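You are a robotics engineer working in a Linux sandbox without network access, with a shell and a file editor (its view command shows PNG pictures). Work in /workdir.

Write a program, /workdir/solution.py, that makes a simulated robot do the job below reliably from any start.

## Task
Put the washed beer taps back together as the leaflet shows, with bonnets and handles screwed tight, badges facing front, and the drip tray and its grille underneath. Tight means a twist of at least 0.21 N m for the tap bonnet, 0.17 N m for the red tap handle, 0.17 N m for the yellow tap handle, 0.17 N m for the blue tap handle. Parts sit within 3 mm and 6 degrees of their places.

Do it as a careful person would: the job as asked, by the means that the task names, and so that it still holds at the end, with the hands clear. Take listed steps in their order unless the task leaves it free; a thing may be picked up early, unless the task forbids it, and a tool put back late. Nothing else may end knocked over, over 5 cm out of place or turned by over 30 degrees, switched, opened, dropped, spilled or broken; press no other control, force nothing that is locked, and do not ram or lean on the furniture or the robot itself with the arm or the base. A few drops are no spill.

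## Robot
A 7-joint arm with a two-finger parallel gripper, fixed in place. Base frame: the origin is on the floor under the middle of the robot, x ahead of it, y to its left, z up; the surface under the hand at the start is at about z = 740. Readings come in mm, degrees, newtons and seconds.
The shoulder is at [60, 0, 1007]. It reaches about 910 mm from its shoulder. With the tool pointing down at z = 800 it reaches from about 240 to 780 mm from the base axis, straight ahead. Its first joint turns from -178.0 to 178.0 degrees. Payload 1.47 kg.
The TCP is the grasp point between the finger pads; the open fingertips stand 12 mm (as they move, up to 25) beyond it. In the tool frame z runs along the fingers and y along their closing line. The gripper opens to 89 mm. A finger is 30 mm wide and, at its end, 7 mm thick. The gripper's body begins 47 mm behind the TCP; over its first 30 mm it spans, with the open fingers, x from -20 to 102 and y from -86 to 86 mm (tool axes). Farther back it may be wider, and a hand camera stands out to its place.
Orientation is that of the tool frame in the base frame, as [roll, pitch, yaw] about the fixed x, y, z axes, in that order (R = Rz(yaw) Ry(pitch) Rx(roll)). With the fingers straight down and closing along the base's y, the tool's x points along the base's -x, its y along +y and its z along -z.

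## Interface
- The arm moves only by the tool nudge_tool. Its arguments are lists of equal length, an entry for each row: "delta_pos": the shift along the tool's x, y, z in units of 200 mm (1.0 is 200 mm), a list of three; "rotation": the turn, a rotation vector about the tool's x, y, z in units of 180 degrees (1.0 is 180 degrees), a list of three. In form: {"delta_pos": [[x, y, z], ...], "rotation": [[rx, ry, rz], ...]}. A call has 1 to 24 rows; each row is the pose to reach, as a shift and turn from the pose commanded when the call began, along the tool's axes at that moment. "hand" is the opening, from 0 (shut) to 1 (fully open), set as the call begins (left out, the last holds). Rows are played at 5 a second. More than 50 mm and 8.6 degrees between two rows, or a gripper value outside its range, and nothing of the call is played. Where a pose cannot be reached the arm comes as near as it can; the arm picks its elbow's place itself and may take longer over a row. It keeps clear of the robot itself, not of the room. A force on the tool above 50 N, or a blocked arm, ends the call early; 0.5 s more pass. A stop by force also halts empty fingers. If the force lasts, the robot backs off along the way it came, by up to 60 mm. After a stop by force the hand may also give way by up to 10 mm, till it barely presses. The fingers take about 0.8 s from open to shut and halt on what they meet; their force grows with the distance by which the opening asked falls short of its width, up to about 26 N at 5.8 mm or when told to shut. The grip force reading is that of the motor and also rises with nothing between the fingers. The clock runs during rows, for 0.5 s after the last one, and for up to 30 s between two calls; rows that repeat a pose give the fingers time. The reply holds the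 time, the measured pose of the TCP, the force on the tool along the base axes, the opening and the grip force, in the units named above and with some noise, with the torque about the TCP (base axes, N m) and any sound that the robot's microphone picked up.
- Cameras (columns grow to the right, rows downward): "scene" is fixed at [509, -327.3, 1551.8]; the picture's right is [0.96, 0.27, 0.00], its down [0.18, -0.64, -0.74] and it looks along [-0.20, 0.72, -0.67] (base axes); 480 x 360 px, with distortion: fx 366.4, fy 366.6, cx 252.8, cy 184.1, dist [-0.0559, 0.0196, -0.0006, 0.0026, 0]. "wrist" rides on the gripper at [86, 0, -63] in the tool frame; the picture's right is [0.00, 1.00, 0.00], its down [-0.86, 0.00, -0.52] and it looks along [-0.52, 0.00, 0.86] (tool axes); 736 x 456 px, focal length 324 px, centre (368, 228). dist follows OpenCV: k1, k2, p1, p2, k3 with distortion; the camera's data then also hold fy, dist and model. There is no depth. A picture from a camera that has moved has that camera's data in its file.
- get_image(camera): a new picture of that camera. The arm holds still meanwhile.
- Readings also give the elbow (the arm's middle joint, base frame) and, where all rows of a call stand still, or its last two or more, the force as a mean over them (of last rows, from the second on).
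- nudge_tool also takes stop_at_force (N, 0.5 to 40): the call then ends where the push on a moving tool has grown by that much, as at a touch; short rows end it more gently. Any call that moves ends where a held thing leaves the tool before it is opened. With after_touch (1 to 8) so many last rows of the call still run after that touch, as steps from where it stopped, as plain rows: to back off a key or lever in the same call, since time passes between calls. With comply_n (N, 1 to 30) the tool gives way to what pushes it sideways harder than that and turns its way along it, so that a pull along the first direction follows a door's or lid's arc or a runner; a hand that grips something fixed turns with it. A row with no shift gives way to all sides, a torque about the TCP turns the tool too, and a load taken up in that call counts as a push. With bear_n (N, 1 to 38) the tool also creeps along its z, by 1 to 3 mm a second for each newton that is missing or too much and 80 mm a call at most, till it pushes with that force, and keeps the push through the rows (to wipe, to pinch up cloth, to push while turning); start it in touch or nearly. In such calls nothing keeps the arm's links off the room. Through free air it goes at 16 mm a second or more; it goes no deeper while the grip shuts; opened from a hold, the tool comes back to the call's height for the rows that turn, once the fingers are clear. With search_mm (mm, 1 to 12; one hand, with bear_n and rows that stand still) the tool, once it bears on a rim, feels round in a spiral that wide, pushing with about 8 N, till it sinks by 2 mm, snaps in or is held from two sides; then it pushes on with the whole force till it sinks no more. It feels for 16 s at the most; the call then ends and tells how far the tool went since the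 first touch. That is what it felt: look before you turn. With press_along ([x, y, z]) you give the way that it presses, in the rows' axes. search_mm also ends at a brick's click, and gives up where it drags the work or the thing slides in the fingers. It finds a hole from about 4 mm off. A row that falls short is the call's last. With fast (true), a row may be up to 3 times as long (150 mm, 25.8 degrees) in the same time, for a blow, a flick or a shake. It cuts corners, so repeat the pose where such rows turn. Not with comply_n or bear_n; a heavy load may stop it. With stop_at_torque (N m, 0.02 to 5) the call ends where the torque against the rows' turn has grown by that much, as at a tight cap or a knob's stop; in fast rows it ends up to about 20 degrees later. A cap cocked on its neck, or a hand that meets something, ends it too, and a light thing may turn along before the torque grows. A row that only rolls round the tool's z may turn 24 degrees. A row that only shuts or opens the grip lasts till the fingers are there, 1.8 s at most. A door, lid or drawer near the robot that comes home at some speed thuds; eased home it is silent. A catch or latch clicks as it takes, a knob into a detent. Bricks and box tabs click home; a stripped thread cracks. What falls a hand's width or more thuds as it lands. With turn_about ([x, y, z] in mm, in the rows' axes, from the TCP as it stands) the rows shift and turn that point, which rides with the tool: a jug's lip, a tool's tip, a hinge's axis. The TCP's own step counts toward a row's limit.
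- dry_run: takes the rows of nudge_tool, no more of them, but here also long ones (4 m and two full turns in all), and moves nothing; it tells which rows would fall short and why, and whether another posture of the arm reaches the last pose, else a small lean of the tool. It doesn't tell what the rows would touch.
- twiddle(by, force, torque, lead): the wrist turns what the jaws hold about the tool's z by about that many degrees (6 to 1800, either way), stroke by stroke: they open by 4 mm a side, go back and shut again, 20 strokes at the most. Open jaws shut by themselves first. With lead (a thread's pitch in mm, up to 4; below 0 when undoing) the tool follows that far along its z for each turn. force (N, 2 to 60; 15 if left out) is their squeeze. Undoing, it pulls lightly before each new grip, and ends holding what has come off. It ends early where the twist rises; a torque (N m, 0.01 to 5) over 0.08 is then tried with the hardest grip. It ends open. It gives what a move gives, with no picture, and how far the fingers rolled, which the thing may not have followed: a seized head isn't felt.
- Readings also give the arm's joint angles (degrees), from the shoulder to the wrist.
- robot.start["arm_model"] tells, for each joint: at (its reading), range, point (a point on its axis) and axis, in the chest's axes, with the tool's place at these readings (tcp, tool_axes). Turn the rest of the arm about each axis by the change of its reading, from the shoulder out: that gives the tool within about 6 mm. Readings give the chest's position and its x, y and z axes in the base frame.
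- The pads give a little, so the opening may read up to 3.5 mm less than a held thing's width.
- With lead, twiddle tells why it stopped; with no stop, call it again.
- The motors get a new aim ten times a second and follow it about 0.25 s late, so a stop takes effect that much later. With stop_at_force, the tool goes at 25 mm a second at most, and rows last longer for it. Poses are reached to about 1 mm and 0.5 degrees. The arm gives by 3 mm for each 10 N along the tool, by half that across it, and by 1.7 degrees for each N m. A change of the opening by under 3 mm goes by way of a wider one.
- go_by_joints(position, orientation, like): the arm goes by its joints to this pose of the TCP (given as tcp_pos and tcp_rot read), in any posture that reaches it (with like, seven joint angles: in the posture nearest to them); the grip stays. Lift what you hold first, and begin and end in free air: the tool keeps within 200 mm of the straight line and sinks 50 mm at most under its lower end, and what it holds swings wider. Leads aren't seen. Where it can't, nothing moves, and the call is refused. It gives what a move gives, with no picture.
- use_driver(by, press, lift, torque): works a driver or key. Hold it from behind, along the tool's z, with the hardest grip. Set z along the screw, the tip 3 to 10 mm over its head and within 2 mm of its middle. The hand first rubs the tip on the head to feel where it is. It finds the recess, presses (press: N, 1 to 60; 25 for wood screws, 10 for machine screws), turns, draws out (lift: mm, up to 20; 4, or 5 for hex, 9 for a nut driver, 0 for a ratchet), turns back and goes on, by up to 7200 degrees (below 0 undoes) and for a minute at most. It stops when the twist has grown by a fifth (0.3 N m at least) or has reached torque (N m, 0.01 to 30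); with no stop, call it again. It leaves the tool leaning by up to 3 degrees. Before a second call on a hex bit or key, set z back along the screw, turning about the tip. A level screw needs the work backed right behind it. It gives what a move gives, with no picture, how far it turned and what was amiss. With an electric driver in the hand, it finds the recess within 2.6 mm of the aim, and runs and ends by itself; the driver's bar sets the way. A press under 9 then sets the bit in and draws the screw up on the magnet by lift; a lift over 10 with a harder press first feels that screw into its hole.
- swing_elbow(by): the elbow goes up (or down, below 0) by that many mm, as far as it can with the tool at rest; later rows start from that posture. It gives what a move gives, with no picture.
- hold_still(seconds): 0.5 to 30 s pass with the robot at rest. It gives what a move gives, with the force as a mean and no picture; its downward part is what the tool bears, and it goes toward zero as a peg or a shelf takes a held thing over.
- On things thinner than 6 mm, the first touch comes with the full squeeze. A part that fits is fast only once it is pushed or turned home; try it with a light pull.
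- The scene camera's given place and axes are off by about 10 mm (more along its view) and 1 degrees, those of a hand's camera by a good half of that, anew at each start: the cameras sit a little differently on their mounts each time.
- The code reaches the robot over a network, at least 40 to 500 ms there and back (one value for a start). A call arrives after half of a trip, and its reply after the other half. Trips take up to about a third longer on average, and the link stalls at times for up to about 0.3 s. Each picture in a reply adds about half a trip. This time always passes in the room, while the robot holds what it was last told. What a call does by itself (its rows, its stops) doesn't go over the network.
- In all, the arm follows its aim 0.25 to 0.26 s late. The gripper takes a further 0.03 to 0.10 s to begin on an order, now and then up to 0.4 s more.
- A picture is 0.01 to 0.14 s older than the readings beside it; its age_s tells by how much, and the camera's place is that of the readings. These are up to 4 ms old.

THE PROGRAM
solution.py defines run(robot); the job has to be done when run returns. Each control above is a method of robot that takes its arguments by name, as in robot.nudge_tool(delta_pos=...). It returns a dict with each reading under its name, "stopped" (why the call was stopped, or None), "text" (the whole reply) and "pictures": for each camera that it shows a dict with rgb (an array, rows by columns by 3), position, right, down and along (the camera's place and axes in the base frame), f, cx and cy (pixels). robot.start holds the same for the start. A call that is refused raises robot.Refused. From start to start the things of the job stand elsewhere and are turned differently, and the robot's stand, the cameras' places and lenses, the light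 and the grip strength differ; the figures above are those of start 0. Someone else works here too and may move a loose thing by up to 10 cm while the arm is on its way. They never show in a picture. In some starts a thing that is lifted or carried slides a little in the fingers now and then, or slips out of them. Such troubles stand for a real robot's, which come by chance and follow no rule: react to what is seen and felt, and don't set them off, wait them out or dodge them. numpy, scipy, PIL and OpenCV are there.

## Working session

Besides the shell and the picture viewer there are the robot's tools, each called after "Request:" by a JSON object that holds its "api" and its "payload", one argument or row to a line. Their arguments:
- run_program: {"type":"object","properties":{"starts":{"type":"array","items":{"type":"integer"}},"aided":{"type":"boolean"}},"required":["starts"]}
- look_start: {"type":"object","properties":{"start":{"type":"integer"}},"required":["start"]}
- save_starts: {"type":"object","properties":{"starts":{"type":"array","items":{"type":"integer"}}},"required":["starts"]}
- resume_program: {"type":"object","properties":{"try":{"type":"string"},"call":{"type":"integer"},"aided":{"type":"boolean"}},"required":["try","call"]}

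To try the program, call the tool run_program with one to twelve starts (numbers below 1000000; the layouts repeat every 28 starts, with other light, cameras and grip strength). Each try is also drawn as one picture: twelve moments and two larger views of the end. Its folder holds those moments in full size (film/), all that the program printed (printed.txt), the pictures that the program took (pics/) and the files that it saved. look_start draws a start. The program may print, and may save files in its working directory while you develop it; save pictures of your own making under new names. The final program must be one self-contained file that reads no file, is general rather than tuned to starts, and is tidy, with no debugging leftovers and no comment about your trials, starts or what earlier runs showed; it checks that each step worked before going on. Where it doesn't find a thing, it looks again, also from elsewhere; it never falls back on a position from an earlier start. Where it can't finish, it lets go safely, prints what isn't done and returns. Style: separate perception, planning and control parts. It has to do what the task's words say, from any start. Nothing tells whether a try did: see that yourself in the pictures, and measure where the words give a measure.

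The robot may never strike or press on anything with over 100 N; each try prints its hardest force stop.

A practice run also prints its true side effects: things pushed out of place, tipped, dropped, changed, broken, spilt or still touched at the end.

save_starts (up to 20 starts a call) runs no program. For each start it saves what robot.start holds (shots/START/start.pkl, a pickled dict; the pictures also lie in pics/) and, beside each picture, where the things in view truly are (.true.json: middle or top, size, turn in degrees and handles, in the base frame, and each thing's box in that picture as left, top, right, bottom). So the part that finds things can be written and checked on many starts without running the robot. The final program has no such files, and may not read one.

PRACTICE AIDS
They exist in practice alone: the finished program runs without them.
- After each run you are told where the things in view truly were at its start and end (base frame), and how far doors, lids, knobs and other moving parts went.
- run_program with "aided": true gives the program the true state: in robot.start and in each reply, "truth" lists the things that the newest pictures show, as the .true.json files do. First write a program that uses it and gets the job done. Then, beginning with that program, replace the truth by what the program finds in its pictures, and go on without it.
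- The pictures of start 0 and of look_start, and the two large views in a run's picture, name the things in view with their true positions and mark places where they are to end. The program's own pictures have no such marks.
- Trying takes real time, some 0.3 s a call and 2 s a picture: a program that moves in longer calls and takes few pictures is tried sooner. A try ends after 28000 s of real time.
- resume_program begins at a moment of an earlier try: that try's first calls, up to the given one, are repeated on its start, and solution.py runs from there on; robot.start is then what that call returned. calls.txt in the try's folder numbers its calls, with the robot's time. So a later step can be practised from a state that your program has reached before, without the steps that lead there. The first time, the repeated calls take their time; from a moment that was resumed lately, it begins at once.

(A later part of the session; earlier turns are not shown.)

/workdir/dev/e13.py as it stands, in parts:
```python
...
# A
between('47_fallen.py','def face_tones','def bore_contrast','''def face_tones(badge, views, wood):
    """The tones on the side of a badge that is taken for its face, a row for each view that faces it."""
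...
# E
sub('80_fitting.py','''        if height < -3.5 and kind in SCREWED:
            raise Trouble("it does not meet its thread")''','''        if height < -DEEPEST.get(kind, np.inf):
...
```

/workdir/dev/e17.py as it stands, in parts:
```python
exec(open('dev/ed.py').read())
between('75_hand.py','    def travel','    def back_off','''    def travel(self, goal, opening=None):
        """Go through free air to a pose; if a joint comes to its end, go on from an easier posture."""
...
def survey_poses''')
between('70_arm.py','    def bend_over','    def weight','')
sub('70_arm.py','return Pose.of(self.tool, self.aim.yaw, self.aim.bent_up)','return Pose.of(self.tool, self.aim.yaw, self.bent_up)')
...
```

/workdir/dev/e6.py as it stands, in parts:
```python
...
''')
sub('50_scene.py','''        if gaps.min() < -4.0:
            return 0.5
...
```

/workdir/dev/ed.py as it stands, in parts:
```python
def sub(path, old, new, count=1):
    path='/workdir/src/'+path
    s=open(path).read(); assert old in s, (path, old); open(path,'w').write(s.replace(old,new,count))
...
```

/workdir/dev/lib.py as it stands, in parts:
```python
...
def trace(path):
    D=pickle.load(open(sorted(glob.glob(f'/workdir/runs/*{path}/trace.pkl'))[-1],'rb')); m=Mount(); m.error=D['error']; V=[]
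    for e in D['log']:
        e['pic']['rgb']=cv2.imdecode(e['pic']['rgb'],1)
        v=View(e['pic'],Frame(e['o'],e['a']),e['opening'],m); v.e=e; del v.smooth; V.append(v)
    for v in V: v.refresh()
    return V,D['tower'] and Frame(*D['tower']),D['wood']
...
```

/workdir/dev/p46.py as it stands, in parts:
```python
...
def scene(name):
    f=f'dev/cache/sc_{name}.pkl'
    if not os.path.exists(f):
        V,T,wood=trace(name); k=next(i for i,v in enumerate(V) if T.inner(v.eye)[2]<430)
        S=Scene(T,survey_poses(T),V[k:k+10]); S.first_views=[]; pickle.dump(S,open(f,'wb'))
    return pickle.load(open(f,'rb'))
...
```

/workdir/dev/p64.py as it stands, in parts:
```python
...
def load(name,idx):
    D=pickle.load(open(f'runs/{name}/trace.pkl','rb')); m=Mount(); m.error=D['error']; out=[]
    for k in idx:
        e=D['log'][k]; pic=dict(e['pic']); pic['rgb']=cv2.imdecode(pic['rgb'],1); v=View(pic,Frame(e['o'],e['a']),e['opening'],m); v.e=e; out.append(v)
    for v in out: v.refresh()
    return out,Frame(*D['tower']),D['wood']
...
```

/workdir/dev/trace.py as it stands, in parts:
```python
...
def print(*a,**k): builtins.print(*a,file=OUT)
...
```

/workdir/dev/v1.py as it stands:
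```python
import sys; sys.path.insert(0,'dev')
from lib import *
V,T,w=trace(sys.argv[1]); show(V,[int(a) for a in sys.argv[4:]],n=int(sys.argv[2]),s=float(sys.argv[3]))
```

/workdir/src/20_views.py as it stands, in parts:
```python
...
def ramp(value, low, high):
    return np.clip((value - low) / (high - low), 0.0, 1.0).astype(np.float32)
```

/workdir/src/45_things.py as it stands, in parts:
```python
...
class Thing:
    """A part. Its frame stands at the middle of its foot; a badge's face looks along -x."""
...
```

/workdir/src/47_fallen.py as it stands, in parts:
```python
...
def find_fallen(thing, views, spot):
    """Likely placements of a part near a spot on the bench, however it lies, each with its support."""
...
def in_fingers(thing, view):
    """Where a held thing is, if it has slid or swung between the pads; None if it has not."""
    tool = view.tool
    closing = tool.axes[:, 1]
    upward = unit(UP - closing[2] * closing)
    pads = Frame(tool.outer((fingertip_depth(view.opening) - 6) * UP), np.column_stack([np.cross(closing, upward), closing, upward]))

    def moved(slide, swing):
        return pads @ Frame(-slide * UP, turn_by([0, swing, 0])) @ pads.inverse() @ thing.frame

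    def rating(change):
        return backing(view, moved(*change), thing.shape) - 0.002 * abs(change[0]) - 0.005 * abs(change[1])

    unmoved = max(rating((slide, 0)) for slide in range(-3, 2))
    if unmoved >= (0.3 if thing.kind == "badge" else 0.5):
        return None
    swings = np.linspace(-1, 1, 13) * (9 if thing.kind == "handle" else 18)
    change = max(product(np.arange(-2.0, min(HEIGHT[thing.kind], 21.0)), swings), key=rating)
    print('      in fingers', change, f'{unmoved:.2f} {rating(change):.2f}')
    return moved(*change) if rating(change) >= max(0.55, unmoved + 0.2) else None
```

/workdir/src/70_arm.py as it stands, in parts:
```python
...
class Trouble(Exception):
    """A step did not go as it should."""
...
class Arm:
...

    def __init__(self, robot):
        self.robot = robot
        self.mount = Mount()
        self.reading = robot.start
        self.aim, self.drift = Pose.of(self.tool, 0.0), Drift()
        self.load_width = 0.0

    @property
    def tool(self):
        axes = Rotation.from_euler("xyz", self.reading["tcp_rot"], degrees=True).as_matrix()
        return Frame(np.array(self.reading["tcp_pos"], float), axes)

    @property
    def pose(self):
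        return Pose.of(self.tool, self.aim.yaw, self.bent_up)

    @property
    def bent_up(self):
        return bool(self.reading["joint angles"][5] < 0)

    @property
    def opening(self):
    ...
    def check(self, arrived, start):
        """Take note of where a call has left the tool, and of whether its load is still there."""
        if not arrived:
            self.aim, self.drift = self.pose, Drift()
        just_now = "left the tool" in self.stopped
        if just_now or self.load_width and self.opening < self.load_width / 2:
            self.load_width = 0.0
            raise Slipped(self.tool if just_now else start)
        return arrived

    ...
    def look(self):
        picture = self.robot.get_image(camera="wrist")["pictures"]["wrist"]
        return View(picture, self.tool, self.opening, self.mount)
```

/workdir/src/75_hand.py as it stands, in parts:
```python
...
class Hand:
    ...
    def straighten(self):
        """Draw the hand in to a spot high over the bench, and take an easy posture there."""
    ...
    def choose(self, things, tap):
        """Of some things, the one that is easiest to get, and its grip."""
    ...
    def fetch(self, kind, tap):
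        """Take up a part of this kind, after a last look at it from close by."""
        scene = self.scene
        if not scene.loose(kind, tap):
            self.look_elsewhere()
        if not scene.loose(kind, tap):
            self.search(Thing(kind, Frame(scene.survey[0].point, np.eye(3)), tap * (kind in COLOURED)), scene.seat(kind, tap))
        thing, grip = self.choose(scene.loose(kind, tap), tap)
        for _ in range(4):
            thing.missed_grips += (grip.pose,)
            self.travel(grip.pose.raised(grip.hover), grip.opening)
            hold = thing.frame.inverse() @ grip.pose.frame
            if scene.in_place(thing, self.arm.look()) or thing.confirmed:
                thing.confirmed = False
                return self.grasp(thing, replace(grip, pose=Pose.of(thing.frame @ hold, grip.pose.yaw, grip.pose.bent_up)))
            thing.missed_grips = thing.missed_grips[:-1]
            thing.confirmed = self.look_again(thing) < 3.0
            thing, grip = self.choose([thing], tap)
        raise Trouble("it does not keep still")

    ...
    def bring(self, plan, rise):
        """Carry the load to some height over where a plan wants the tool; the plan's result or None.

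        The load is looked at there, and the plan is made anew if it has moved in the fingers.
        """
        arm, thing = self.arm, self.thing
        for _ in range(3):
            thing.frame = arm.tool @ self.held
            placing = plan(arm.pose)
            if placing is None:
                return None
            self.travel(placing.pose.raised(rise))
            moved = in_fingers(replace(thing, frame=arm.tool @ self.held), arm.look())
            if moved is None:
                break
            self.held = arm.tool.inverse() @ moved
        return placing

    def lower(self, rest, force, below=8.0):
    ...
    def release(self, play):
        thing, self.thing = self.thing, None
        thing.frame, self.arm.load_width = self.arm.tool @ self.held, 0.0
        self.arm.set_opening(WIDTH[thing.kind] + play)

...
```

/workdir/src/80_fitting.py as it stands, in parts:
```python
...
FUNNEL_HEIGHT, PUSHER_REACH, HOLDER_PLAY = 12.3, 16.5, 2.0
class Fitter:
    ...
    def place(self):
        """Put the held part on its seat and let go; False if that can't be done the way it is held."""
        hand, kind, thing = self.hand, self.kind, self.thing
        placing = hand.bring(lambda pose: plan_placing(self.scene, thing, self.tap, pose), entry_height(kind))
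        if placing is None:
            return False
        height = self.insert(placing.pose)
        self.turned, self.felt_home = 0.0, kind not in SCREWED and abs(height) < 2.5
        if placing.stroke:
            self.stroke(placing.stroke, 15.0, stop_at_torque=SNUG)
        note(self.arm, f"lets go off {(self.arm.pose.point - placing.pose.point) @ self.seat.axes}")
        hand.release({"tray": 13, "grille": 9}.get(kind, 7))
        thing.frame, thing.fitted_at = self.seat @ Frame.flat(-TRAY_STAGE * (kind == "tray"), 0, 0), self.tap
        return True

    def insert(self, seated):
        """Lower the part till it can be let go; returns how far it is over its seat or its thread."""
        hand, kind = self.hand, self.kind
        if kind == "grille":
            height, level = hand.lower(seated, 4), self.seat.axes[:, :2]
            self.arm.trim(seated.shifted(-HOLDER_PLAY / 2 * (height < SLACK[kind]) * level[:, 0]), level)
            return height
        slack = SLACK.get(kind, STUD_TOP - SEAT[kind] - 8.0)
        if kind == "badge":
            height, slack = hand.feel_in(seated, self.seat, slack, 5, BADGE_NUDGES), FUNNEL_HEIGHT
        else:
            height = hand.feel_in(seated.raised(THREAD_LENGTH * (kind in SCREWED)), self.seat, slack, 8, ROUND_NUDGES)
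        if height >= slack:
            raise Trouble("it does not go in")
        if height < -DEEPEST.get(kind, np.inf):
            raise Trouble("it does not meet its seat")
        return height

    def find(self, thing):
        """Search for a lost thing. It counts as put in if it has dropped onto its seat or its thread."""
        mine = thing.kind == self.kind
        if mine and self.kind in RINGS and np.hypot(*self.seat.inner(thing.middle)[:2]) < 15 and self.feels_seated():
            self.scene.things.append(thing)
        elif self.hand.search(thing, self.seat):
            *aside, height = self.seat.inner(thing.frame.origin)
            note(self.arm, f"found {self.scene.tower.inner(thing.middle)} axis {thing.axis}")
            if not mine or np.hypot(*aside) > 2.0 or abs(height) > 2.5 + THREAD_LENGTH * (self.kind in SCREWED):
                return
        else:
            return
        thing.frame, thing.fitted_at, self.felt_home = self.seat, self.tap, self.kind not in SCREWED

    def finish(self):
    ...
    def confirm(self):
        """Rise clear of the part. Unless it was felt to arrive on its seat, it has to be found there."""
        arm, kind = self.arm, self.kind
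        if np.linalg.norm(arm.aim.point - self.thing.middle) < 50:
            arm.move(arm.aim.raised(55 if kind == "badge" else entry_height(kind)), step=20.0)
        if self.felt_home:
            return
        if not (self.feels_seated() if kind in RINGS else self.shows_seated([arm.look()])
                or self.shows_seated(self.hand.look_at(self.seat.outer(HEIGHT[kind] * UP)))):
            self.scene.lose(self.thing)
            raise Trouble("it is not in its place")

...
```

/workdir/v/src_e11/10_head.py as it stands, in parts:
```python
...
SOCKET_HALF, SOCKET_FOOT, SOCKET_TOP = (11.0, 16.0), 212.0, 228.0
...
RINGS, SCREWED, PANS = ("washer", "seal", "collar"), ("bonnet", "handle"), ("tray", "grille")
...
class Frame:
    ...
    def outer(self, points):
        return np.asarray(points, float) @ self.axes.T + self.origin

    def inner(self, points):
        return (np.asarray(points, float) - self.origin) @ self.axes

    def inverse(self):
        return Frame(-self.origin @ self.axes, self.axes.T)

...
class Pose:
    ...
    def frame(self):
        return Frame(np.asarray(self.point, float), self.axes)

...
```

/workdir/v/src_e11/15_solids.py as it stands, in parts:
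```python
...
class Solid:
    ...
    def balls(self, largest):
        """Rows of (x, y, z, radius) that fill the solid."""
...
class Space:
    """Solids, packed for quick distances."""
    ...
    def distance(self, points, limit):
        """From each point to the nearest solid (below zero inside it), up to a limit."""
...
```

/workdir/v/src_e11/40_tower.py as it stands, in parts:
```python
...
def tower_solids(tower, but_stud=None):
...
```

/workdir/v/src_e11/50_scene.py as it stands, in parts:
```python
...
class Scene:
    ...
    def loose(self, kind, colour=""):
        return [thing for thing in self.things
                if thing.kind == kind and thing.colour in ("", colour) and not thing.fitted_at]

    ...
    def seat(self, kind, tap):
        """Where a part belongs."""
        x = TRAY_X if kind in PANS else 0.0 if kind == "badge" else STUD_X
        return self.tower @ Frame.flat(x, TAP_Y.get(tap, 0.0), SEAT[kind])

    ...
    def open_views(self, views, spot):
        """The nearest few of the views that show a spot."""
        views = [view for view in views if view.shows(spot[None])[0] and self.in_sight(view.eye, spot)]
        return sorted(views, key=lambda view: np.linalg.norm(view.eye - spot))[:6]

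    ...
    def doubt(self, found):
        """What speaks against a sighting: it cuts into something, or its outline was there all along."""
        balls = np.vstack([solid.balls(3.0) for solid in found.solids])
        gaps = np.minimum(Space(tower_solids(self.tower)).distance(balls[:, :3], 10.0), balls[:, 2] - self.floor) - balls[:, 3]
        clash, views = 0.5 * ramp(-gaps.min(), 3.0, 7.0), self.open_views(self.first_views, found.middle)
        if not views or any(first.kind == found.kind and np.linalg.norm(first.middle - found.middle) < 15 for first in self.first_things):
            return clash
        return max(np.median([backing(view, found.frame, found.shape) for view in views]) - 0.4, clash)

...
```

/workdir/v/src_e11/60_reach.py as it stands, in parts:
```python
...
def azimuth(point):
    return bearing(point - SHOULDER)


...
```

```bash
cd /workdir; python3 - <<'E'
import pickle,numpy as np
D=pickle.load(open('runs/041_start147/trace.pkl','rb')); last=None
for k,e in enumerate(D['log']):
    for t in e['truth'] or []:
        if t['name']=='red badge' and t['centre']!=last: last=t['centre']; print(k,e['t'],t['centre'],t['tilt'])
E
sed -n 25,28p v/l.txt | cut -c1-120; grep -h "inspect .* badge" runs/0[34]*/log.txt | sed -E 's/ F .*//; s/.*inspect//' | head -30; grep -c catches runs/03[34]*/log.txt | tr '\n' ' ' | sed 's/runs.//g; s/.log.txt//g'; python3 dev/v1.py 041_start147 3 0.6 18 60 61
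```

```text
0 6.6 [671.0, -102.0, 785.0] 0
14 107.8 [273.0, -479.0, 746.0] 90
18 142.3 [648.0, -377.0, 1024.0] 4
19 190.1 [846.0, -449.0, 746.0] 90
 SOUND 181s heard: thud
badge blue cpu 27
 hover [ 0.3 -0.6 0. ] [0. 0. 0.] 0.84
 [20] 194s miss [ 0.3 -0.5 0.2] F [0.8, 0.4, -0.1] w 67.5 0.1 
 red badge [ 0.   0.  -0.4] support 0.59
 blue badge [ 0.   0.  -0.1] support 0.56
 blue badge [0.  0.  0.2] support 0.21
 blue badge [ 0.   0.  -0.1] support 0.16
 red badge [0.  0.  0.4] support 0.69
 red badge [ 0.   0.  -1.9] support 0.88
033_start142:2 033_start143:2 033_start145:1 033_start146:6 033_start147:10 033_start148:2 033_start150:1 033_start151:1 033_start153:0 033_start154:4 034_start155:1 034_start156:6 034_start157:6 034_start158:6 034_start159:0 034_start160:1 034_start162:5 034_start164:1 034_start165:1 034_start167:29 034_start170:2 034_start176:10 
```

View /workdir/v/a.png

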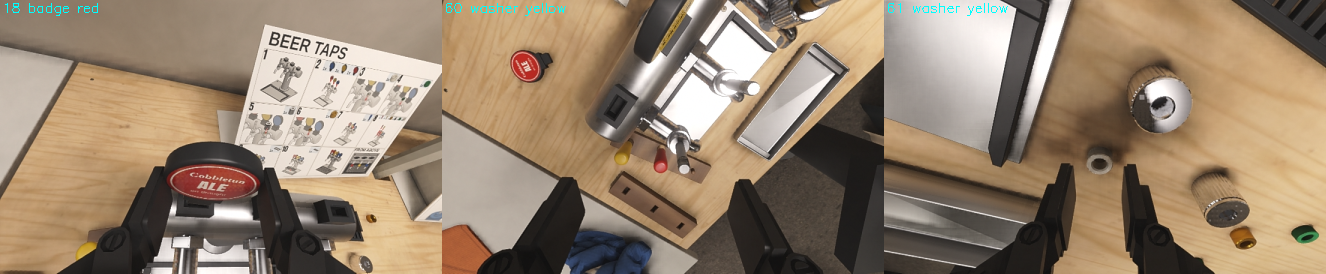

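```bash
cd /workdir; cat > dev/e18.py <<'E'
exec(open('dev/ed.py').read())
sub('75_hand.py','''            moved = in_fingers(replace(thing, frame=arm.tool @ self.held), arm.look())
            if moved is None:
                break
            self.held = arm.tool.inverse() @ moved
        return placing
''','''            if not self.load_has_moved():
                break
        return placing

    def load_has_moved(self):
        """Look how the load sits in the fingers, and take note if that has changed."""
        arm = self.arm
        moved = in_fingers(replace(self.thing, frame=arm.tool @ self.held), arm.look())
        if moved:
            self.thing.frame, self.held = moved, arm.tool.inverse() @ moved
        return bool(moved)
''')
sub('80_fitting.py','''BADGE_NUDGES), FUNNEL_HEIGHT
''','''BADGE_NUDGES), FUNNEL_HEIGHT
            if hand.load_has_moved() and abs(self.seat.inner(self.thing.frame.origin)[0]) > SOCKET_HALF[0] - 3.0:
                raise Trouble("it has swung past its socket")
''')
sub('47_fallen.py','''    swings = np.linspace(-1, 1, 13) * (9 if thing.kind == "handle" else 18)
''','''    swings = np.arange(-30, 31, 3) if thing.kind == "badge" else np.arange(-6, 7) * (1.5 if thing.kind == "handle" else 3)
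''')
sub('70_arm.py','''        self.load_width = 0.0

    @property''','''        self.load_width, self.heard_thud = 0.0, False

    @property''')
sub('70_arm.py','''        just_now = "left the tool" in self.stopped
''','''        self.heard_thud |= "thud" in self.reading["text"]
        just_now = "left the tool" in self.stopped
''')
sub('80_fitting.py','''        hand.release({"tray"''','''        self.arm.heard_thud = False
        hand.release({"tray"''')
sub('80_fitting.py','''Unless it was felt to arrive on its seat, it has to be found there."""''','''Unless it was felt to arrive and not heard to fall, it has to be found on its seat."""''')
sub('80_fitting.py','''        if self.felt_home:
            return''','''        if self.felt_home and not arm.heard_thud:
            return''')
sub('80_fitting.py','''        thing.frame, thing.fitted_at, self.felt_home = self.seat, self.tap, self.kind not in SCREWED
''','''        thing.frame, thing.fitted_at = self.seat, self.tap
        self.felt_home, self.arm.heard_thud = self.kind not in SCREWED, False
''')
sub('50_scene.py','''        gaps = np.minimum(Space(tower_solids(self.tower)).distance(balls[:, :3], 10.0), balls[:, 2] - self.floor) - balls[:, 3]
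        clash, views = 0.5 * ramp(-gaps.min(), 3.0, 7.0), self.open_views(self.first_views, found.middle)
''','''        cut = np.max(balls[:, 3] - Space(tower_solids(self.tower)).distance(balls[:, :3], 10.0))
        sunk = np.max(balls[:, 3] - balls[:, 2]) + self.floor
        clash, views = 0.5 * max(ramp(cut, 3.0, 7.0), ramp(sunk, 1.5, 7.0)), self.open_views(self.first_views, found.middle)
''')
sub('70_arm.py','''    @property
    def opening(self):''','''    @property
    def wound_up(self):
        """Whether the first joint has wandered round to the far side, where it soon comes to its end."""
        return abs(self.reading["joint angles"][0] - azimuth(self.aim.point)) > 100

    @property
    def opening(self):''')
sub('75_hand.py','''        thing, grip = self.choose(scene.loose(kind, tap), tap)
''','''        if self.arm.wound_up:
            self.straighten()
        thing, grip = self.choose(scene.loose(kind, tap), tap)
''')
E
python3 dev/e18.py; grep -h "SOUND" runs/0[34]*/log.txt | grep -v "out of reach" | sed -E 's/.*[0-9]s //' | sort | uniq -c; cat > dev/p70.py <<'E'
import sys; sys.path.insert(0,'dev')
from p64 import *
V,T,wood=load('041_start147',(14,15,16)); S=scene('033_start147'); S.tower=T; S.floor=T.origin[2]
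for f,s in sorted(find_fallen(Thing('badge',T,'red'),V,T.outer((-193,-260,0))),key=lambda x:-x[1])[:5]: print(np.round(f.axis,2).tolist(),T.inner(f.middle),round(s,2),round(float(S.doubt(f)),2))
import glob,collections
# thuds that came without a slip
for f in sorted(glob.glob('runs/0[34]*/log.txt')):
    L=open(f).read().split('\n')
    for i,l in enumerate(L):
        if 'thud' in l and 'slipped' not in L[i+1]: print(f[5:-8],L[i-1][:50],'|',L[i+1][:50])
E
python3 dev/p70.py
```

```text
     13 heard: thud
      4 heard: thud, thud
[0.5, -0.87, 0.0] [-193.5 -259.9    5.5] 0.68 0.0
[0.51, -0.86, 0.07] [-193.6 -259.7    6.3] 0.68 0.03
[0.5, -0.87, 0.02] [-193.5 -259.8    5.1] 0.64 0.34
[0.5, -0.86, 0.0] [-193.6 -259.7    5.4] 0.63 0.0
[0.7, 0.72, 0.0] [-182.2 -274.     2.6] 0.5 0.18
041_start147    [19] 179s lets go off [-0.9 -0.6 -0.3] F [0.1,  | badge blue cpu 27
041_start155    [218] 1881s lets go off [ 7.3 17.9 -4.8] F [0.4 |    [218] 1900s 60 + 80 pitch -8 F [1.0, -0.2, -0.3
```

```bash
cd /workdir && cat build.sh && ./build.sh && wc -l solution.py && grep -n "note(\|spy(\|print(" solution.py | head -40 && python -c "import ast;ast.parse(open('solution.py').read())" && awk 'length>120' solution.py | wc -l
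```

```text
#!/bin/bash
# ./build.sh            -> the real program (dev lines stripped);  ./build.sh dev/x.py -> with a dev tail
cd /workdir
if [ $# -eq 0 ]; then cat src/*.py | grep -v -E "^\s*(note\(|spy\(|print\('      )" > solution.py; else cat src/*.py $@ > solution.py; fi
python3 -m py_compile solution.py && wc -l solution.py
2797 solution.py
2797 solution.py
235:    def note(self, stated, tool):
255:        mount.note(self.stated, tool)
2760:            print(f"Setback with the {kind} ({tap}): {reason}.")
2788:        print(f"Nothing is done: {problem}.")
2795:        print(f"Not done: the {kind} ({tap}), because {reason}.")
2797:        print("All parts are in place, and the bonnets and handles are tight.")
47
```

```bash
cd /workdir && cat src/70_arm.py src/75_hand.py
```

```text
# ======================================================================================
# Control: the arm
# ======================================================================================

ROW_SHIFT, ROW_TURN, ROW_ROLL, MOST_ROWS = 48.0, 8.2, 22.0, 24


class Trouble(Exception):
    """A step did not go as it should."""


class Slipped(Trouble):
    """What the hand held is no longer in it; tool is where the tool last was with it."""

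    def __init__(self, tool):
        super().__init__("it slipped out of the fingers")
        self.tool = tool


class NoWay(Trouble):
    """No clear way leads to a pose."""


class Strained(Trouble):
    """The arm has got into a posture from which it does not reach."""


class Hopeless(Trouble):
    """Trying again would not help."""


class Drift:
    """Rows count from the pose last commanded, which is only roughly known after a stop.

    This is a Kalman filter for that pose, fed with the readings at the ends of free moves.
    """
    AFTER_STOP, PER_MOVE, READING = (np.diag(np.repeat(spreads, 3)) ** 2 for spreads in ((1.0, 0.2), (0.15, 0.0), (1.0, 0.15)))

    def __init__(self):
        self.doubt = self.AFTER_STOP

    def corrected(self, aim, shift, tool):
        carry = np.eye(6)
        carry[:3, 3:] = np.radians(np.cross(shift, np.eye(3)))
        doubt = carry @ self.doubt @ carry.T + self.PER_MOVE
        gain = doubt @ np.linalg.inv(doubt + self.READING)
        change = gain @ np.append(tool.origin - aim.point, turn_vector(tool.axes @ aim.axes.T))
        self.doubt = doubt - gain @ doubt
        return Pose.of(Frame(aim.point + change[:3], turn_by(change[3:]) @ aim.axes), aim.yaw, aim.bent_up)


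class Arm:
    """Moves the tool through poses in the base frame and takes pictures."""

    def __init__(self, robot):
        self.robot = robot
        self.mount = Mount()
        self.reading = robot.start
        self.aim, self.drift = Pose.of(self.tool, 0.0), Drift()
        self.load_width, self.heard_thud = 0.0, False

    @property
    def tool(self):
        axes = Rotation.from_euler("xyz", self.reading["tcp_rot"], degrees=True).as_matrix()
        return Frame(np.array(self.reading["tcp_pos"], float), axes)

    @property
    def pose(self):
        return Pose.of(self.tool, self.aim.yaw, self.bent_up)

    @property
    def bent_up(self):
        return bool(self.reading["joint angles"][5] < 0)

    @property
    def wound_up(self):
        """Whether the first joint has wandered round to the far side, where it soon comes to its end."""
        return abs(self.reading["joint angles"][0] - azimuth(self.aim.point)) > 100

    @property
    def opening(self):
        return float(self.reading["opening"])

    @property
    def stopped(self):
        """Why the last call ended early, if it did."""
        return self.reading["stopped"] or ""

    def play(self, poses, opening=None, **options):
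        """Run one call through these poses; True if it got to their end."""
        start = self.aim.frame
        rows = [start.inverse() @ pose.frame for pose in poses]
        if opening is not None:
            options["hand"] = float(np.clip(opening / FULL_OPENING, 0.0, 1.0))
        reply = self.robot.nudge_tool(delta_pos=[(row.origin / 200).tolist() for row in rows],
                                      rotation=[(turn_vector(row.axes) / 180).tolist() for row in rows],
                                      **options)
        self.reading, self.aim = reply, poses[-1]
        done = not self.stopped and "out of reach" not in reply["text"]
        return self.check(done, start)

    def check(self, arrived, start):
        """Take note of where a call has left the tool, and of whether its load is still there."""
        if not arrived:
            self.aim, self.drift = self.pose, Drift()
        self.heard_thud |= "thud" in self.reading["text"]
        just_now = "left the tool" in self.stopped
        if just_now or self.load_width and self.opening < self.load_width / 2:
            self.load_width = 0.0
            raise Slipped(self.tool if just_now else start)
        return arrived

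    def rows_to(self, start, end, step):
        """Poses on the straight way between two poses, with a soft start and end."""
        shift = np.linalg.norm(end.point - start.point)
        lean = np.hypot(end.pitch - start.pitch, end.roll - start.roll)
        turn = abs(end.yaw - start.yaw)
        upright = max(abs(start.pitch), abs(start.roll), lean, shift) < 0.01
        length = max(shift / step, turn / ROW_ROLL if upright else (turn + lean) / ROW_TURN)
        ease = [0.3, 0.65] if length > 1.5 and step > 15 else []
        steps = np.array(ease + [1.0] * max(1, int(np.ceil(length - 2 * sum(ease)))) + ease[::-1])
        return [start.towards(end, share) for share in np.cumsum(steps) / steps.sum()]

    def go(self, *waypoints, step=ROW_SHIFT, rest=1, opening=None, **options):
        """Go straight from waypoint to waypoint; True if nothing stopped the tool."""
        rows = []
        for waypoint in waypoints:
            rows += self.rows_to(rows[-1] if rows else self.aim, waypoint, step)
        rows += [waypoints[-1]] * rest
        while rows:
            count = sum(1 for _ in takewhile(lambda row: abs(row.yaw - self.aim.yaw) < 170, rows[:MOST_ROWS]))
            shift = rows[count - 1].point - self.aim.point
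            if not self.play(rows[:count], opening, **options):
                return False
            if np.linalg.norm(shift) > 2.0 and np.linalg.norm(self.tool.origin - self.aim.point) < 12.0:
                self.aim = self.drift.corrected(self.aim, shift, self.tool)
            rows, opening = rows[count:], None
        return True

    def move(self, *waypoints, **options):
        """Like go, for ways that ought to be free."""
        if not self.go(*waypoints, **options):
            miss = np.linalg.norm(self.pose.point - waypoints[-1].point)
            if self.stopped:
                raise Trouble(f"a move was stopped {miss:.0f} mm short: {self.stopped}")
            if miss > 4.0:
                raise Strained(f"a move ended {miss:.0f} mm short")

    def trim(self, goal, axes):
        """Take out, along some axes, the scatter with which a pose was reached; short moves add none."""
        for _ in range(2):
            miss = axes @ ((goal.point - self.tool.origin) @ axes)
            size = np.linalg.norm(miss)
            if size < 0.8 or not self.go(self.aim.shifted(miss * min(1.8 / size, 1.0)), stop_at_force=5):
                return

    def set_opening(self, opening):
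        self.play([self.aim] * 2, opening)
        return self.opening

    def raise_elbow(self):
        """Bring the elbow back over the line from the shoulder to the wrist, if it has strayed."""
        side = heading(azimuth(Posture.of(self.aim).wrist) + 90)
        if abs((np.array(self.reading["elbow"]) - SHOULDER) @ side) > 45:
            self.reading = self.robot.swing_elbow(by=150)

    def jump(self, pose):
        """Go by the joints to a pose in free air."""
        angles = Rotation.from_matrix(pose.axes).as_euler("xyz", degrees=True)
        self.reading = self.robot.go_by_joints(position=pose.point.tolist(), orientation=angles.tolist(),
                                               like=[float(angle) for angle in Posture.of(pose).joints])
        self.aim, self.drift = pose, Drift()
        miss = pose.frame.inverse() @ self.tool
        self.check(np.linalg.norm(miss.origin) < 3.0 and np.linalg.norm(turn_vector(miss.axes)) < 1.5, self.tool)

    def weight(self):
        """How hard the load pulls down."""
        self.reading = self.robot.hold_still(seconds=1.0)
        self.check(True, self.tool)
        return -self.reading["force"][2]

    def look(self):
        picture = self.robot.get_image(camera="wrist")["pictures"]["wrist"]
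        return View(picture, self.tool, self.opening, self.mount)


# ======================================================================================
# Control: looking round, fetching and carrying
# ======================================================================================

# Tool poses in the tower's frame (point, yaw, pitch) from which the whole work place is seen.
SURVEY = [((-215, 30, 330), -30, 22), ((-270, 220, 330), -25, 10), ((-290, 290, 290), -5, 0),
          ((-230, -190, 330), -50, 0), ((-230, -260, 330), -130, -10), ((-60, -290, 310), -180, -28),
          ((-15, 0, 375), -180, -27), ((-150, 230, 320), -180, -20), ((-250, 130, 330), -270, 0),
          ((-110, -190, 330), -265, 22)]
# Turns of the hand and shifts to the left with which one spot is looked at, the most wanted first.
SIDES = [(70, 0), (0, 0), (-70, 0), (120, 0), (-120, 0), (70, -70), (-70, 70), (0, 110), (0, -110), (90, -140), (-90, 140)]
SURE_RATING, LEAST_RATING = 0.64, 0.42
WELL_CLEAR, HEAVIEST_SMALL_PART = 15.0, 1.4

# Shifts along a seat's x and y, and turns about its z, with which a part that catches is tried again.
ROUND_NUDGES = [(*(radius * heading(angle))[:2], 0.0)
                for radius, angles in ((1.8, range(0, 360, 90)), (3.5, range(22, 360, 45))) for angle in angles]
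BADGE_NUDGES = [sign * np.array(nudge) for nudge in ((0, 2.5, 0), (0, 0, 3), (1.5, 0, 0), (0, 4.5, 0), (0, 0, 6), (3, 0, 0))
                for sign in (1, -1)]


def within_reach(pose):
    """The pose, turned and drawn in as far as the arm needs."""
    for _ in range(40):
        posture = Posture.of(pose)
        if abs(posture.twist) > WIDEST_TWIST - 8:
            pose = replace(pose, yaw=pose.yaw + 4 * np.sign(posture.twist))
        elif posture.stretch > LONGEST_STRETCH - 18:
            pose = pose.shifted(-10 * heading(azimuth(pose.point)))
    return pose


def in_stages(start, way, early_pause):
    """A way, cut into stages between which the elbow is seen to: it strays when a leaning tool turns."""
    stages = [[]]
    for index, (before, after) in enumerate(zip([start] + way, way)):
        lean = np.radians(max(abs(before.pitch), abs(after.pitch)))
        count = 1 + int(abs(after.yaw - before.yaw) * np.sin(lean) / 45)
        for step in range(count):
            stages += [[]] if step or early_pause and index == 1 else []
            stages[-1].append(before.towards(after, (step + 1) / count))
    return stages


def survey_poses(tower):
    return [within_reach(Pose(tower.outer(point), tower.yaw + yaw, pitch)) for point, yaw, pitch in SURVEY]


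def first_survey(arm):
    """Find the tower from high up, look at the bench from all round it, and build the scene."""
    views, sightings = [], []
    for side in (20, 60, -25, 0, 40, -50):
        pose = Pose(SHOULDER * [1, 1, 0] + 340 * heading(side) + (NOMINAL_BENCH_Z + 430) * UP, side - 40.0)
        (arm.move if views else arm.jump)(pose)
        views.append(arm.look())
        sightings.append(find_tower(views[-1]))
        if sightings[-1][1] > 0.75:
            break
    rough, score = max(sightings, key=lambda sighting: sighting[1])
    if score < 0.55:
        raise Trouble("the tower is nowhere to be seen")
    survey = survey_poses(rough)
    for pose in survey:
        arm.move(pose, rest=2)
        views.append(arm.look())
    calibrate(arm.mount, views)
    tower, support = refine_tower(views[-len(survey):], rough)
    if support < GOOD_SUPPORT:
        raise Trouble("the tower's place could not be measured")
    return Scene(tower, survey, views[-len(survey):])


class Hand:
    """Goes about the scene without touching it, takes things up and sets them down."""

    def __init__(self, arm, scene):
        self.arm, self.scene = arm, scene
        self.thing, self.held = None, None
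        self.perch = arm.aim

    def room(self, opening):
        load = [solid.within(self.held) for solid in self.thing.body] if self.thing else []
        return Room(self.scene.solids(self.thing), self.scene.floor, opening, load)

    def travel(self, goal, opening=None):
        """Go through free air to a pose; if a joint comes to its end, go on from an easier posture."""
        try:
            self.follow_route(goal, opening)
        except Strained:
            note(self.arm, "STRAINED")
            self.straighten()
            self.follow_route(goal, opening)

    def follow_route(self, goal, opening):
        arm = self.arm
        arm.aim = replace(arm.aim, bent_up=arm.bent_up)
        if goal.bent_up != arm.bent_up:
            tower = self.scene.tower
            spot = tower.outer((-90, np.copysign(290, tower.inner(goal.point)[1] - 150), 280))
            switch = within_reach(unwound(Pose(spot, azimuth(spot) - 180, -15.0)))
            postures = [switch, replace(switch, pitch=-80.0, bent_up=True)]
            self.follow_route(postures[arm.bent_up], opening)
            arm.move(postures[goal.bent_up])
            if arm.bent_up != goal.bent_up:
                arm.jump(postures[goal.bent_up])
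        way = self.room(max(arm.opening, opening or 0.0)).route(arm.aim, goal)
        if way is None:
            raise NoWay("there is no clear way")
        stages = in_stages(arm.aim, way, early_pause=not self.thing)
        for stage in stages:
            arm.move(*stage, opening=opening, rest=int(stage is stages[-1]))
            arm.raise_elbow()
            opening = None
        self.perch = goal

    def straighten(self):
        """Draw the hand in to a spot high over the bench, and take an easy posture there."""
        arm, side = self.arm, azimuth(self.arm.aim.point)
        for radius, height, pitch in ((340, 440, 0.0), (480, 450, -45.0), (380, 400, 0.0)):
            hub = Pose(SHOULDER * [1, 1, 0] + radius * heading(side) + (self.scene.floor + height) * UP, side - 180, pitch)
            way = self.room(arm.opening).route(replace(arm.aim, bent_up=False), hub)
            if way is None:
                arm.go(arm.aim.at_height(hub.point[2]), stop_at_force=15)
            for stage in in_stages(arm.aim, way, early_pause=True) if way else ():
                arm.go(*stage)
                arm.raise_elbow()
            with suppress(arm.robot.Refused):
                self.perch = hub
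                return arm.jump(hub)
        raise Trouble("the arm does not get out of a strained posture")

    def back_off(self):
        """Go up again to where the last way through free air ended."""
        arm = self.arm
        if np.linalg.norm((self.perch.point - arm.aim.point)[:2]) < 80 and self.perch.point[2] > arm.aim.point[2]:
            arm.go(arm.aim.at_height(self.perch.point[2]), step=10.0, stop_at_force=20)

    def lookouts(self, poses):
        """These poses, each drawn in and raised as far as is needed to be in reach and well clear."""
        room = self.room(FULL_OPENING)
        for pose in poses:
            raised = (within_reach(pose.raised(rise)) for rise in range(0, 200, 20))
            yield from islice((higher for higher in raised if room.clearance(higher) > WELL_CLEAR), 1)

    def look_from(self, poses):
        arm, views = self.arm, []
        for pose in self.lookouts(poses):
            with suppress(NoWay):
                self.travel(pose)
                if arm.opening < FULL_OPENING - 5:
                    arm.set_opening(FULL_OPENING)
                views.append(arm.look())
        return views

    def look_around(self, point):
        """Pictures of a spot from three sides, from which nothing hides it if that can be."""
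        back, above = azimuth(point) - 180, point + 170 * UP
        poses = self.lookouts(Pose(above - 20 * heading(back + turn) - aside * heading(back + 90), back + turn, -12.0)
                              for turn, aside in SIDES)
        poses = sorted(poses, key=lambda pose: not self.scene.in_sight(pose.frame.outer(CAMERA_IN_TOOL), point))
        return self.look_from(sorted(poses[:3], key=lambda pose: -pose.yaw))

    def look_across(self, point, yaws):
        """Pictures of a point from low down in these directions, each from as near as there is room."""
        room, poses = self.room(FULL_OPENING), []
        for yaw in yaws:
            row = (Pose(point + (55 + back / 3) * UP - (35 + back) * heading(yaw), yaw, back / 8) for back in (0, 65, 130))
            poses.append(max((within_reach(unwound(pose)) for pose in row), key=lambda pose: room.clearance(pose) > WELL_CLEAR))
        return self.look_from(sorted(poses, key=lambda pose: pose.yaw))

    def look_elsewhere(self):
        """Look for the missing things from other places than before."""
        shifts = self.scene.tower.axes @ np.array([[45, -45, -40], [-45, 45, -40]]).T
        for shift in shifts.T:
            if self.scene.missing():
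                self.scene.take_stock(self.look_from([pose.shifted(shift) for pose in self.scene.survey]))

    def look_at(self, point):
        """Pictures of a point on the tower from both its sides."""
        back = azimuth(point) - 180
        return self.look_from([Pose(point + 50 * UP + 40 * heading(back), back + turn, -10.0) for turn in (100, -100)])

    def sightings(self, thing, seat):
        """Look for a lost thing further and further afield; yields where it may be, with a rating."""
        scene = self.scene
        last = thing.middle * [1, 1, 0] + scene.floor * UP
        over = thing.kind not in PANS and np.linalg.norm((last - seat.origin)[:2]) < 30
        close = self.look_at(seat.outer(HEIGHT[thing.kind] * UP)) if over else []
        if over and thing.kind not in RINGS:
            found, support = over_seat(thing, close, seat)
            yield found, support + 0.1
        close += self.look_around(last)
        yield from scene.sight_standing(thing, close, scene.around(last, 140)) if close else ()
        yield from scene.sight(thing, close, last)
        wide = self.look_from(scene.survey)
        yield from scene.sight_standing(thing, wide, Plan(scene.tower, WORK_X, WORK_Y, 1.5))
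        spots = scene.novelties(wide, last)
        print('      novelties', [scene.tower.inner(spot)[:2] for spot in spots])
        for spot in spots[:8]:
            yield from scene.sight(thing, wide + close + self.look_around(spot), spot)

    def make_out(self, bonnet, rating):
        """A sighting made anew from low down: from above, a bonnet looks much the same however it rests."""
        spot = bonnet.middle * [1, 1, 0] + self.scene.floor * UP
        views = self.look_across(bonnet.middle, bearing(bonnet.axis) + np.arange(0, 360, 90)) + self.look_around(spot)
        found, low_rating = next(self.scene.sight(bonnet, views, spot), (None, rating))
        print('      made out', found and (self.scene.tower.inner(found.middle), found.axis), f'{low_rating:.2f}')
        return found or bonnet, (rating + low_rating) / 2 + 0.04

    def search(self, thing, seat):
        """Take the first sure sighting of a lost thing, or else the best; False if none will do."""
        best, top = None, LEAST_RATING
        for found, rating in self.sightings(thing, seat):
            print('      sighting', found and (self.scene.tower.inner(found.middle), found.axis, self.scene.vacant(found)), f'{rating:.2f}')
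            if found and rating > top and self.scene.vacant(found):
                if found.kind == "bonnet" and found.middle[2] < seat.origin[2]:
                    found, rating = self.make_out(found, rating)
                rating -= 0.15 * sum(np.linalg.norm(found.middle - place) < 10 for place in thing.false_places)
                best, top = (found, rating) if rating > top else (best, top)
                if top >= SURE_RATING:
                    break
        if best:
            thing.frame, thing.confirmed = best.frame, np.linalg.norm(best.middle - thing.middle) < 3.0
            self.scene.things.append(thing)
        return bool(best)

    def choose(self, things, tap):
        """Of some things, the one that is easiest to get, and its grip."""
        for plan in (plan_transfer, plan_detour, plan_clearing):
            options = [(thing, plan(self.scene, thing, tap)) for thing in things]
            options = [(thing, grip) for thing, grip in options if grip]
            if options:
                return min(options, key=lambda option: option[1].cost)
        doubtful = [thing for thing in things if not thing.false_places]
        for thing in doubtful:
            self.scene.lose(thing, checked=True)
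        raise (Trouble if doubtful else Hopeless)("it is out of reach" if things else "it is nowhere to be seen")

    def look_again(self, thing):
        """Measure from three sides where a loose thing is; returns how far from its known place."""
        before = thing.middle
        if not self.scene.find_again(thing, self.look_around(before)):
            self.scene.lose(thing, checked=bool(thing.false_places or thing.lying))
            raise Trouble("it is no longer where it was")
        return np.linalg.norm(thing.middle - before)

    def fetch(self, kind, tap):
        """Take up a part of this kind, after a last look at it from close by."""
        scene = self.scene
        if not scene.loose(kind, tap):
            self.look_elsewhere()
        if not scene.loose(kind, tap):
            self.search(Thing(kind, Frame(scene.survey[0].point, np.eye(3)), tap * (kind in COLOURED)), scene.seat(kind, tap))
        if self.arm.wound_up:
            self.straighten()
        thing, grip = self.choose(scene.loose(kind, tap), tap)
        for _ in range(4):
            thing.missed_grips += (grip.pose,)
            self.travel(grip.pose.raised(grip.hover), grip.opening)
            hold = thing.frame.inverse() @ grip.pose.frame
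            if scene.in_place(thing, self.arm.look()) or thing.confirmed:
                thing.confirmed = False
                return self.grasp(thing, replace(grip, pose=Pose.of(thing.frame @ hold, grip.pose.yaw, grip.pose.bent_up)))
            thing.missed_grips = thing.missed_grips[:-1]
            thing.confirmed = self.look_again(thing) < 3.0
            thing, grip = self.choose([thing], tap)
        raise Trouble("it does not keep still")

    def grasp(self, thing, grip):
        arm, pose = self.arm, grip.pose
        arrived = arm.go(pose.raised(grip.hover - 3), pose.raised(3.0), pose, step=5.0, stop_at_force=5)
        note(arm, f"miss {pose.frame.inner(arm.pose.point)}")
        if not arrived and arm.pose.point[2] - pose.point[2] > 3.0:
            self.scene.lose(thing)
            raise Trouble("the fingers met something on their way down to it")
        arm.trim(pose, pose.axes[:, 1:2])
        width = arm.set_opening(0.0)
        excess = width - WIDTH[thing.kind] + 0.5
        if not -(13.0 if thing.lying else 2.2) < excess < (13.0 if grip.rough else 2.2):
            arm.set_opening(max(grip.opening, width + 4))
            self.scene.lose(thing, checked=True)
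            raise Trouble(f"the fingers shut to {width:.1f} mm on it")
        self.thing, self.held, arm.load_width = thing, hold_of(thing, pose), width
        self.held.origin[[0, 2]] += (pose.point - arm.pose.point) @ pose.axes[:, [0, 2]]
        self.lift(replace(grip, rough=grip.rough or excess < -2.2))

    def lift(self, grip):
        arm, thing = self.arm, self.thing
        thing.missed_grips = thing.missed_grips[:-1]
        free = arm.go(grip.pose.raised(1.1 * grip.hover), step=10.0, stop_at_force=12, rest=0)
        if not free or grip.rough and arm.weight() > HEAVIEST_SMALL_PART:
            self.lower(grip.pose, 5, below=0.0)
            self.release(8)
            thing.missed_grips += (grip.pose,)
            raise Trouble("it does not come free")
        if grip.rough:
            self.lay_aside()
            raise Trouble("it had to be taken into the open first")

    def bring(self, plan, rise):
        """Carry the load to some height over where a plan wants the tool; the plan's result or None.

        The load is looked at there, and the plan is made anew if it has moved in the fingers.
        """
        arm, thing = self.arm, self.thing
        for _ in range(3):
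            thing.frame = arm.tool @ self.held
            placing = plan(arm.pose)
            if placing is None:
                return None
            self.travel(placing.pose.raised(rise))
            if not self.load_has_moved():
                break
        return placing

    def load_has_moved(self):
        """Look how the load sits in the fingers, and take note if that has changed."""
        arm = self.arm
        moved = in_fingers(replace(self.thing, frame=arm.tool @ self.held), arm.look())
        if moved:
            self.thing.frame, self.held = moved, arm.tool.inverse() @ moved
        return bool(moved)

    def lower(self, rest, force, below=8.0):
        """Lower the hand till it meets something; returns how high over the given pose it then is."""
        arm, slow, above = self.arm, rest.raised(5.0), rest.at_height(self.arm.aim.point[2] - 2.0)
        if above.point[2] < slow.point[2] + 1 or arm.go(above, slow, step=5.0, stop_at_force=force, rest=0):
            arm.go(rest.raised(-below), step=2.5, stop_at_force=force)
        return arm.pose.point[2] - rest.point[2]

    def feel_in(self, seated, seat, slack, force, nudges):
        """Lower the load to its seat; returns how high over that it then is.

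        Where it catches more than slack too high, it is lowered again at the place to which the
        hand has given way, at the same place, and with each nudge round the deepest place so far.
        """
        arm, height = self.arm, self.lower(seated, force)
        trial, lowest, pending = seated, np.inf, []
        for _ in range(2 * len(nudges)):
            note(arm, f"{'rests' if height < slack else 'catches'} at {height:.1f} off {(arm.pose.point - seated.point) @ seat.axes[:, :2]} turn {trial.yaw - seated.yaw:.0f}")
            if height < lowest - 0.8:
                nudged = [trial.shifted(seat.axes @ (x, y, 0)).turned_about(seat.origin, turn) for x, y, turn in nudges]
                lowest, pending = height, [trial.shifted((arm.pose.point - trial.point) * [1, 1, 0]), trial, *nudged, trial]
            if height < slack or not pending:
                break
            trial = pending.pop(0)
            arm.move(arm.aim.raised(5.0), trial.at_height(arm.aim.point[2] + 5.0), step=4.0)
            height = self.lower(trial, force)
        return height

    def release(self, play):
        thing, self.thing = self.thing, None
        thing.frame, self.arm.load_width = self.arm.tool @ self.held, 0.0
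        self.arm.set_opening(WIDTH[thing.kind] + play)

    def set_down(self, tap):
        """Set the load down where it is easy to take up again. How it comes to rest has then to be seen."""
        thing = self.thing
        stopover = self.bring(lambda pose: plan_stopover(self.scene, thing, tap, pose), 35.0)
        if stopover is None:
            return self.lay_aside()
        rest = stopover.pose.frame @ self.held
        if thing.kind != "badge" or rest.axes[2, 2] < 0.99:
            self.lower(stopover.pose, 5, below=25.0)
        elif abs(self.feel_in(stopover.pose, rest, 4.0, 5, BADGE_NUDGES)) > 5.0:
            self.back_off()
            return self.lay_aside()
        self.release(8)
        thing.frame, thing.missed_grips, thing.false_places = rest, (), ()
        self.scene.lose(thing)
        self.back_off()

    def lay_aside(self):
        """Lower the load onto a free part of the bench, however it hangs, and let go of it there."""
        thing = self.thing
        spot = next(iter(self.scene.free_spots(thing)), self.scene.survey[1].point * [1, 1, 0] + self.scene.floor * UP)
        above = Pose(spot + 150 * UP, azimuth(spot) - 180, -20.0)
        self.travel(above)
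        self.lower(above.raised(-70), 5, below=lowest_fingertip(above, self.arm.opening) - spot[2] - 70 - TIP_LIFT)
        self.release(12)
        self.scene.lose(thing)
        self.arm.move(above)

    def recover(self, trouble, tap):
        """After some trouble, get the hand empty and into free air."""
        arm, thing = self.arm, self.thing
        if thing and isinstance(trouble, Slipped):
            thing.frame, thing.false_places, self.thing, arm.load_width = trouble.tool @ self.held, (), None, 0.0
            self.scene.lose(thing)
            arm.set_opening(WIDTH[thing.kind] + 6)
        self.back_off()
        if isinstance(trouble, Strained):
            self.straighten()
        if self.thing:
            self.set_down(tap)

    def let_go(self, trouble, tap):
        """When a step is given up, leave nothing in the hand."""
        for _ in range(3):
            try:
                return self.recover(trouble, tap)
            except (Trouble, self.arm.robot.Refused) as problem:
                trouble = problem
        if self.thing:
            with suppress(Trouble):
                self.lower(self.arm.aim.at_height(self.scene.floor + 30), 5)
            self.scene.lose(self.thing)
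            self.release(12)

    def park(self):
        """End high up and clear of everything."""
        try:
            self.travel(self.scene.survey[0], FULL_OPENING)
        except (Trouble, self.arm.robot.Refused):
            self.arm.go(self.arm.aim.raised(80), stop_at_force=5)
```

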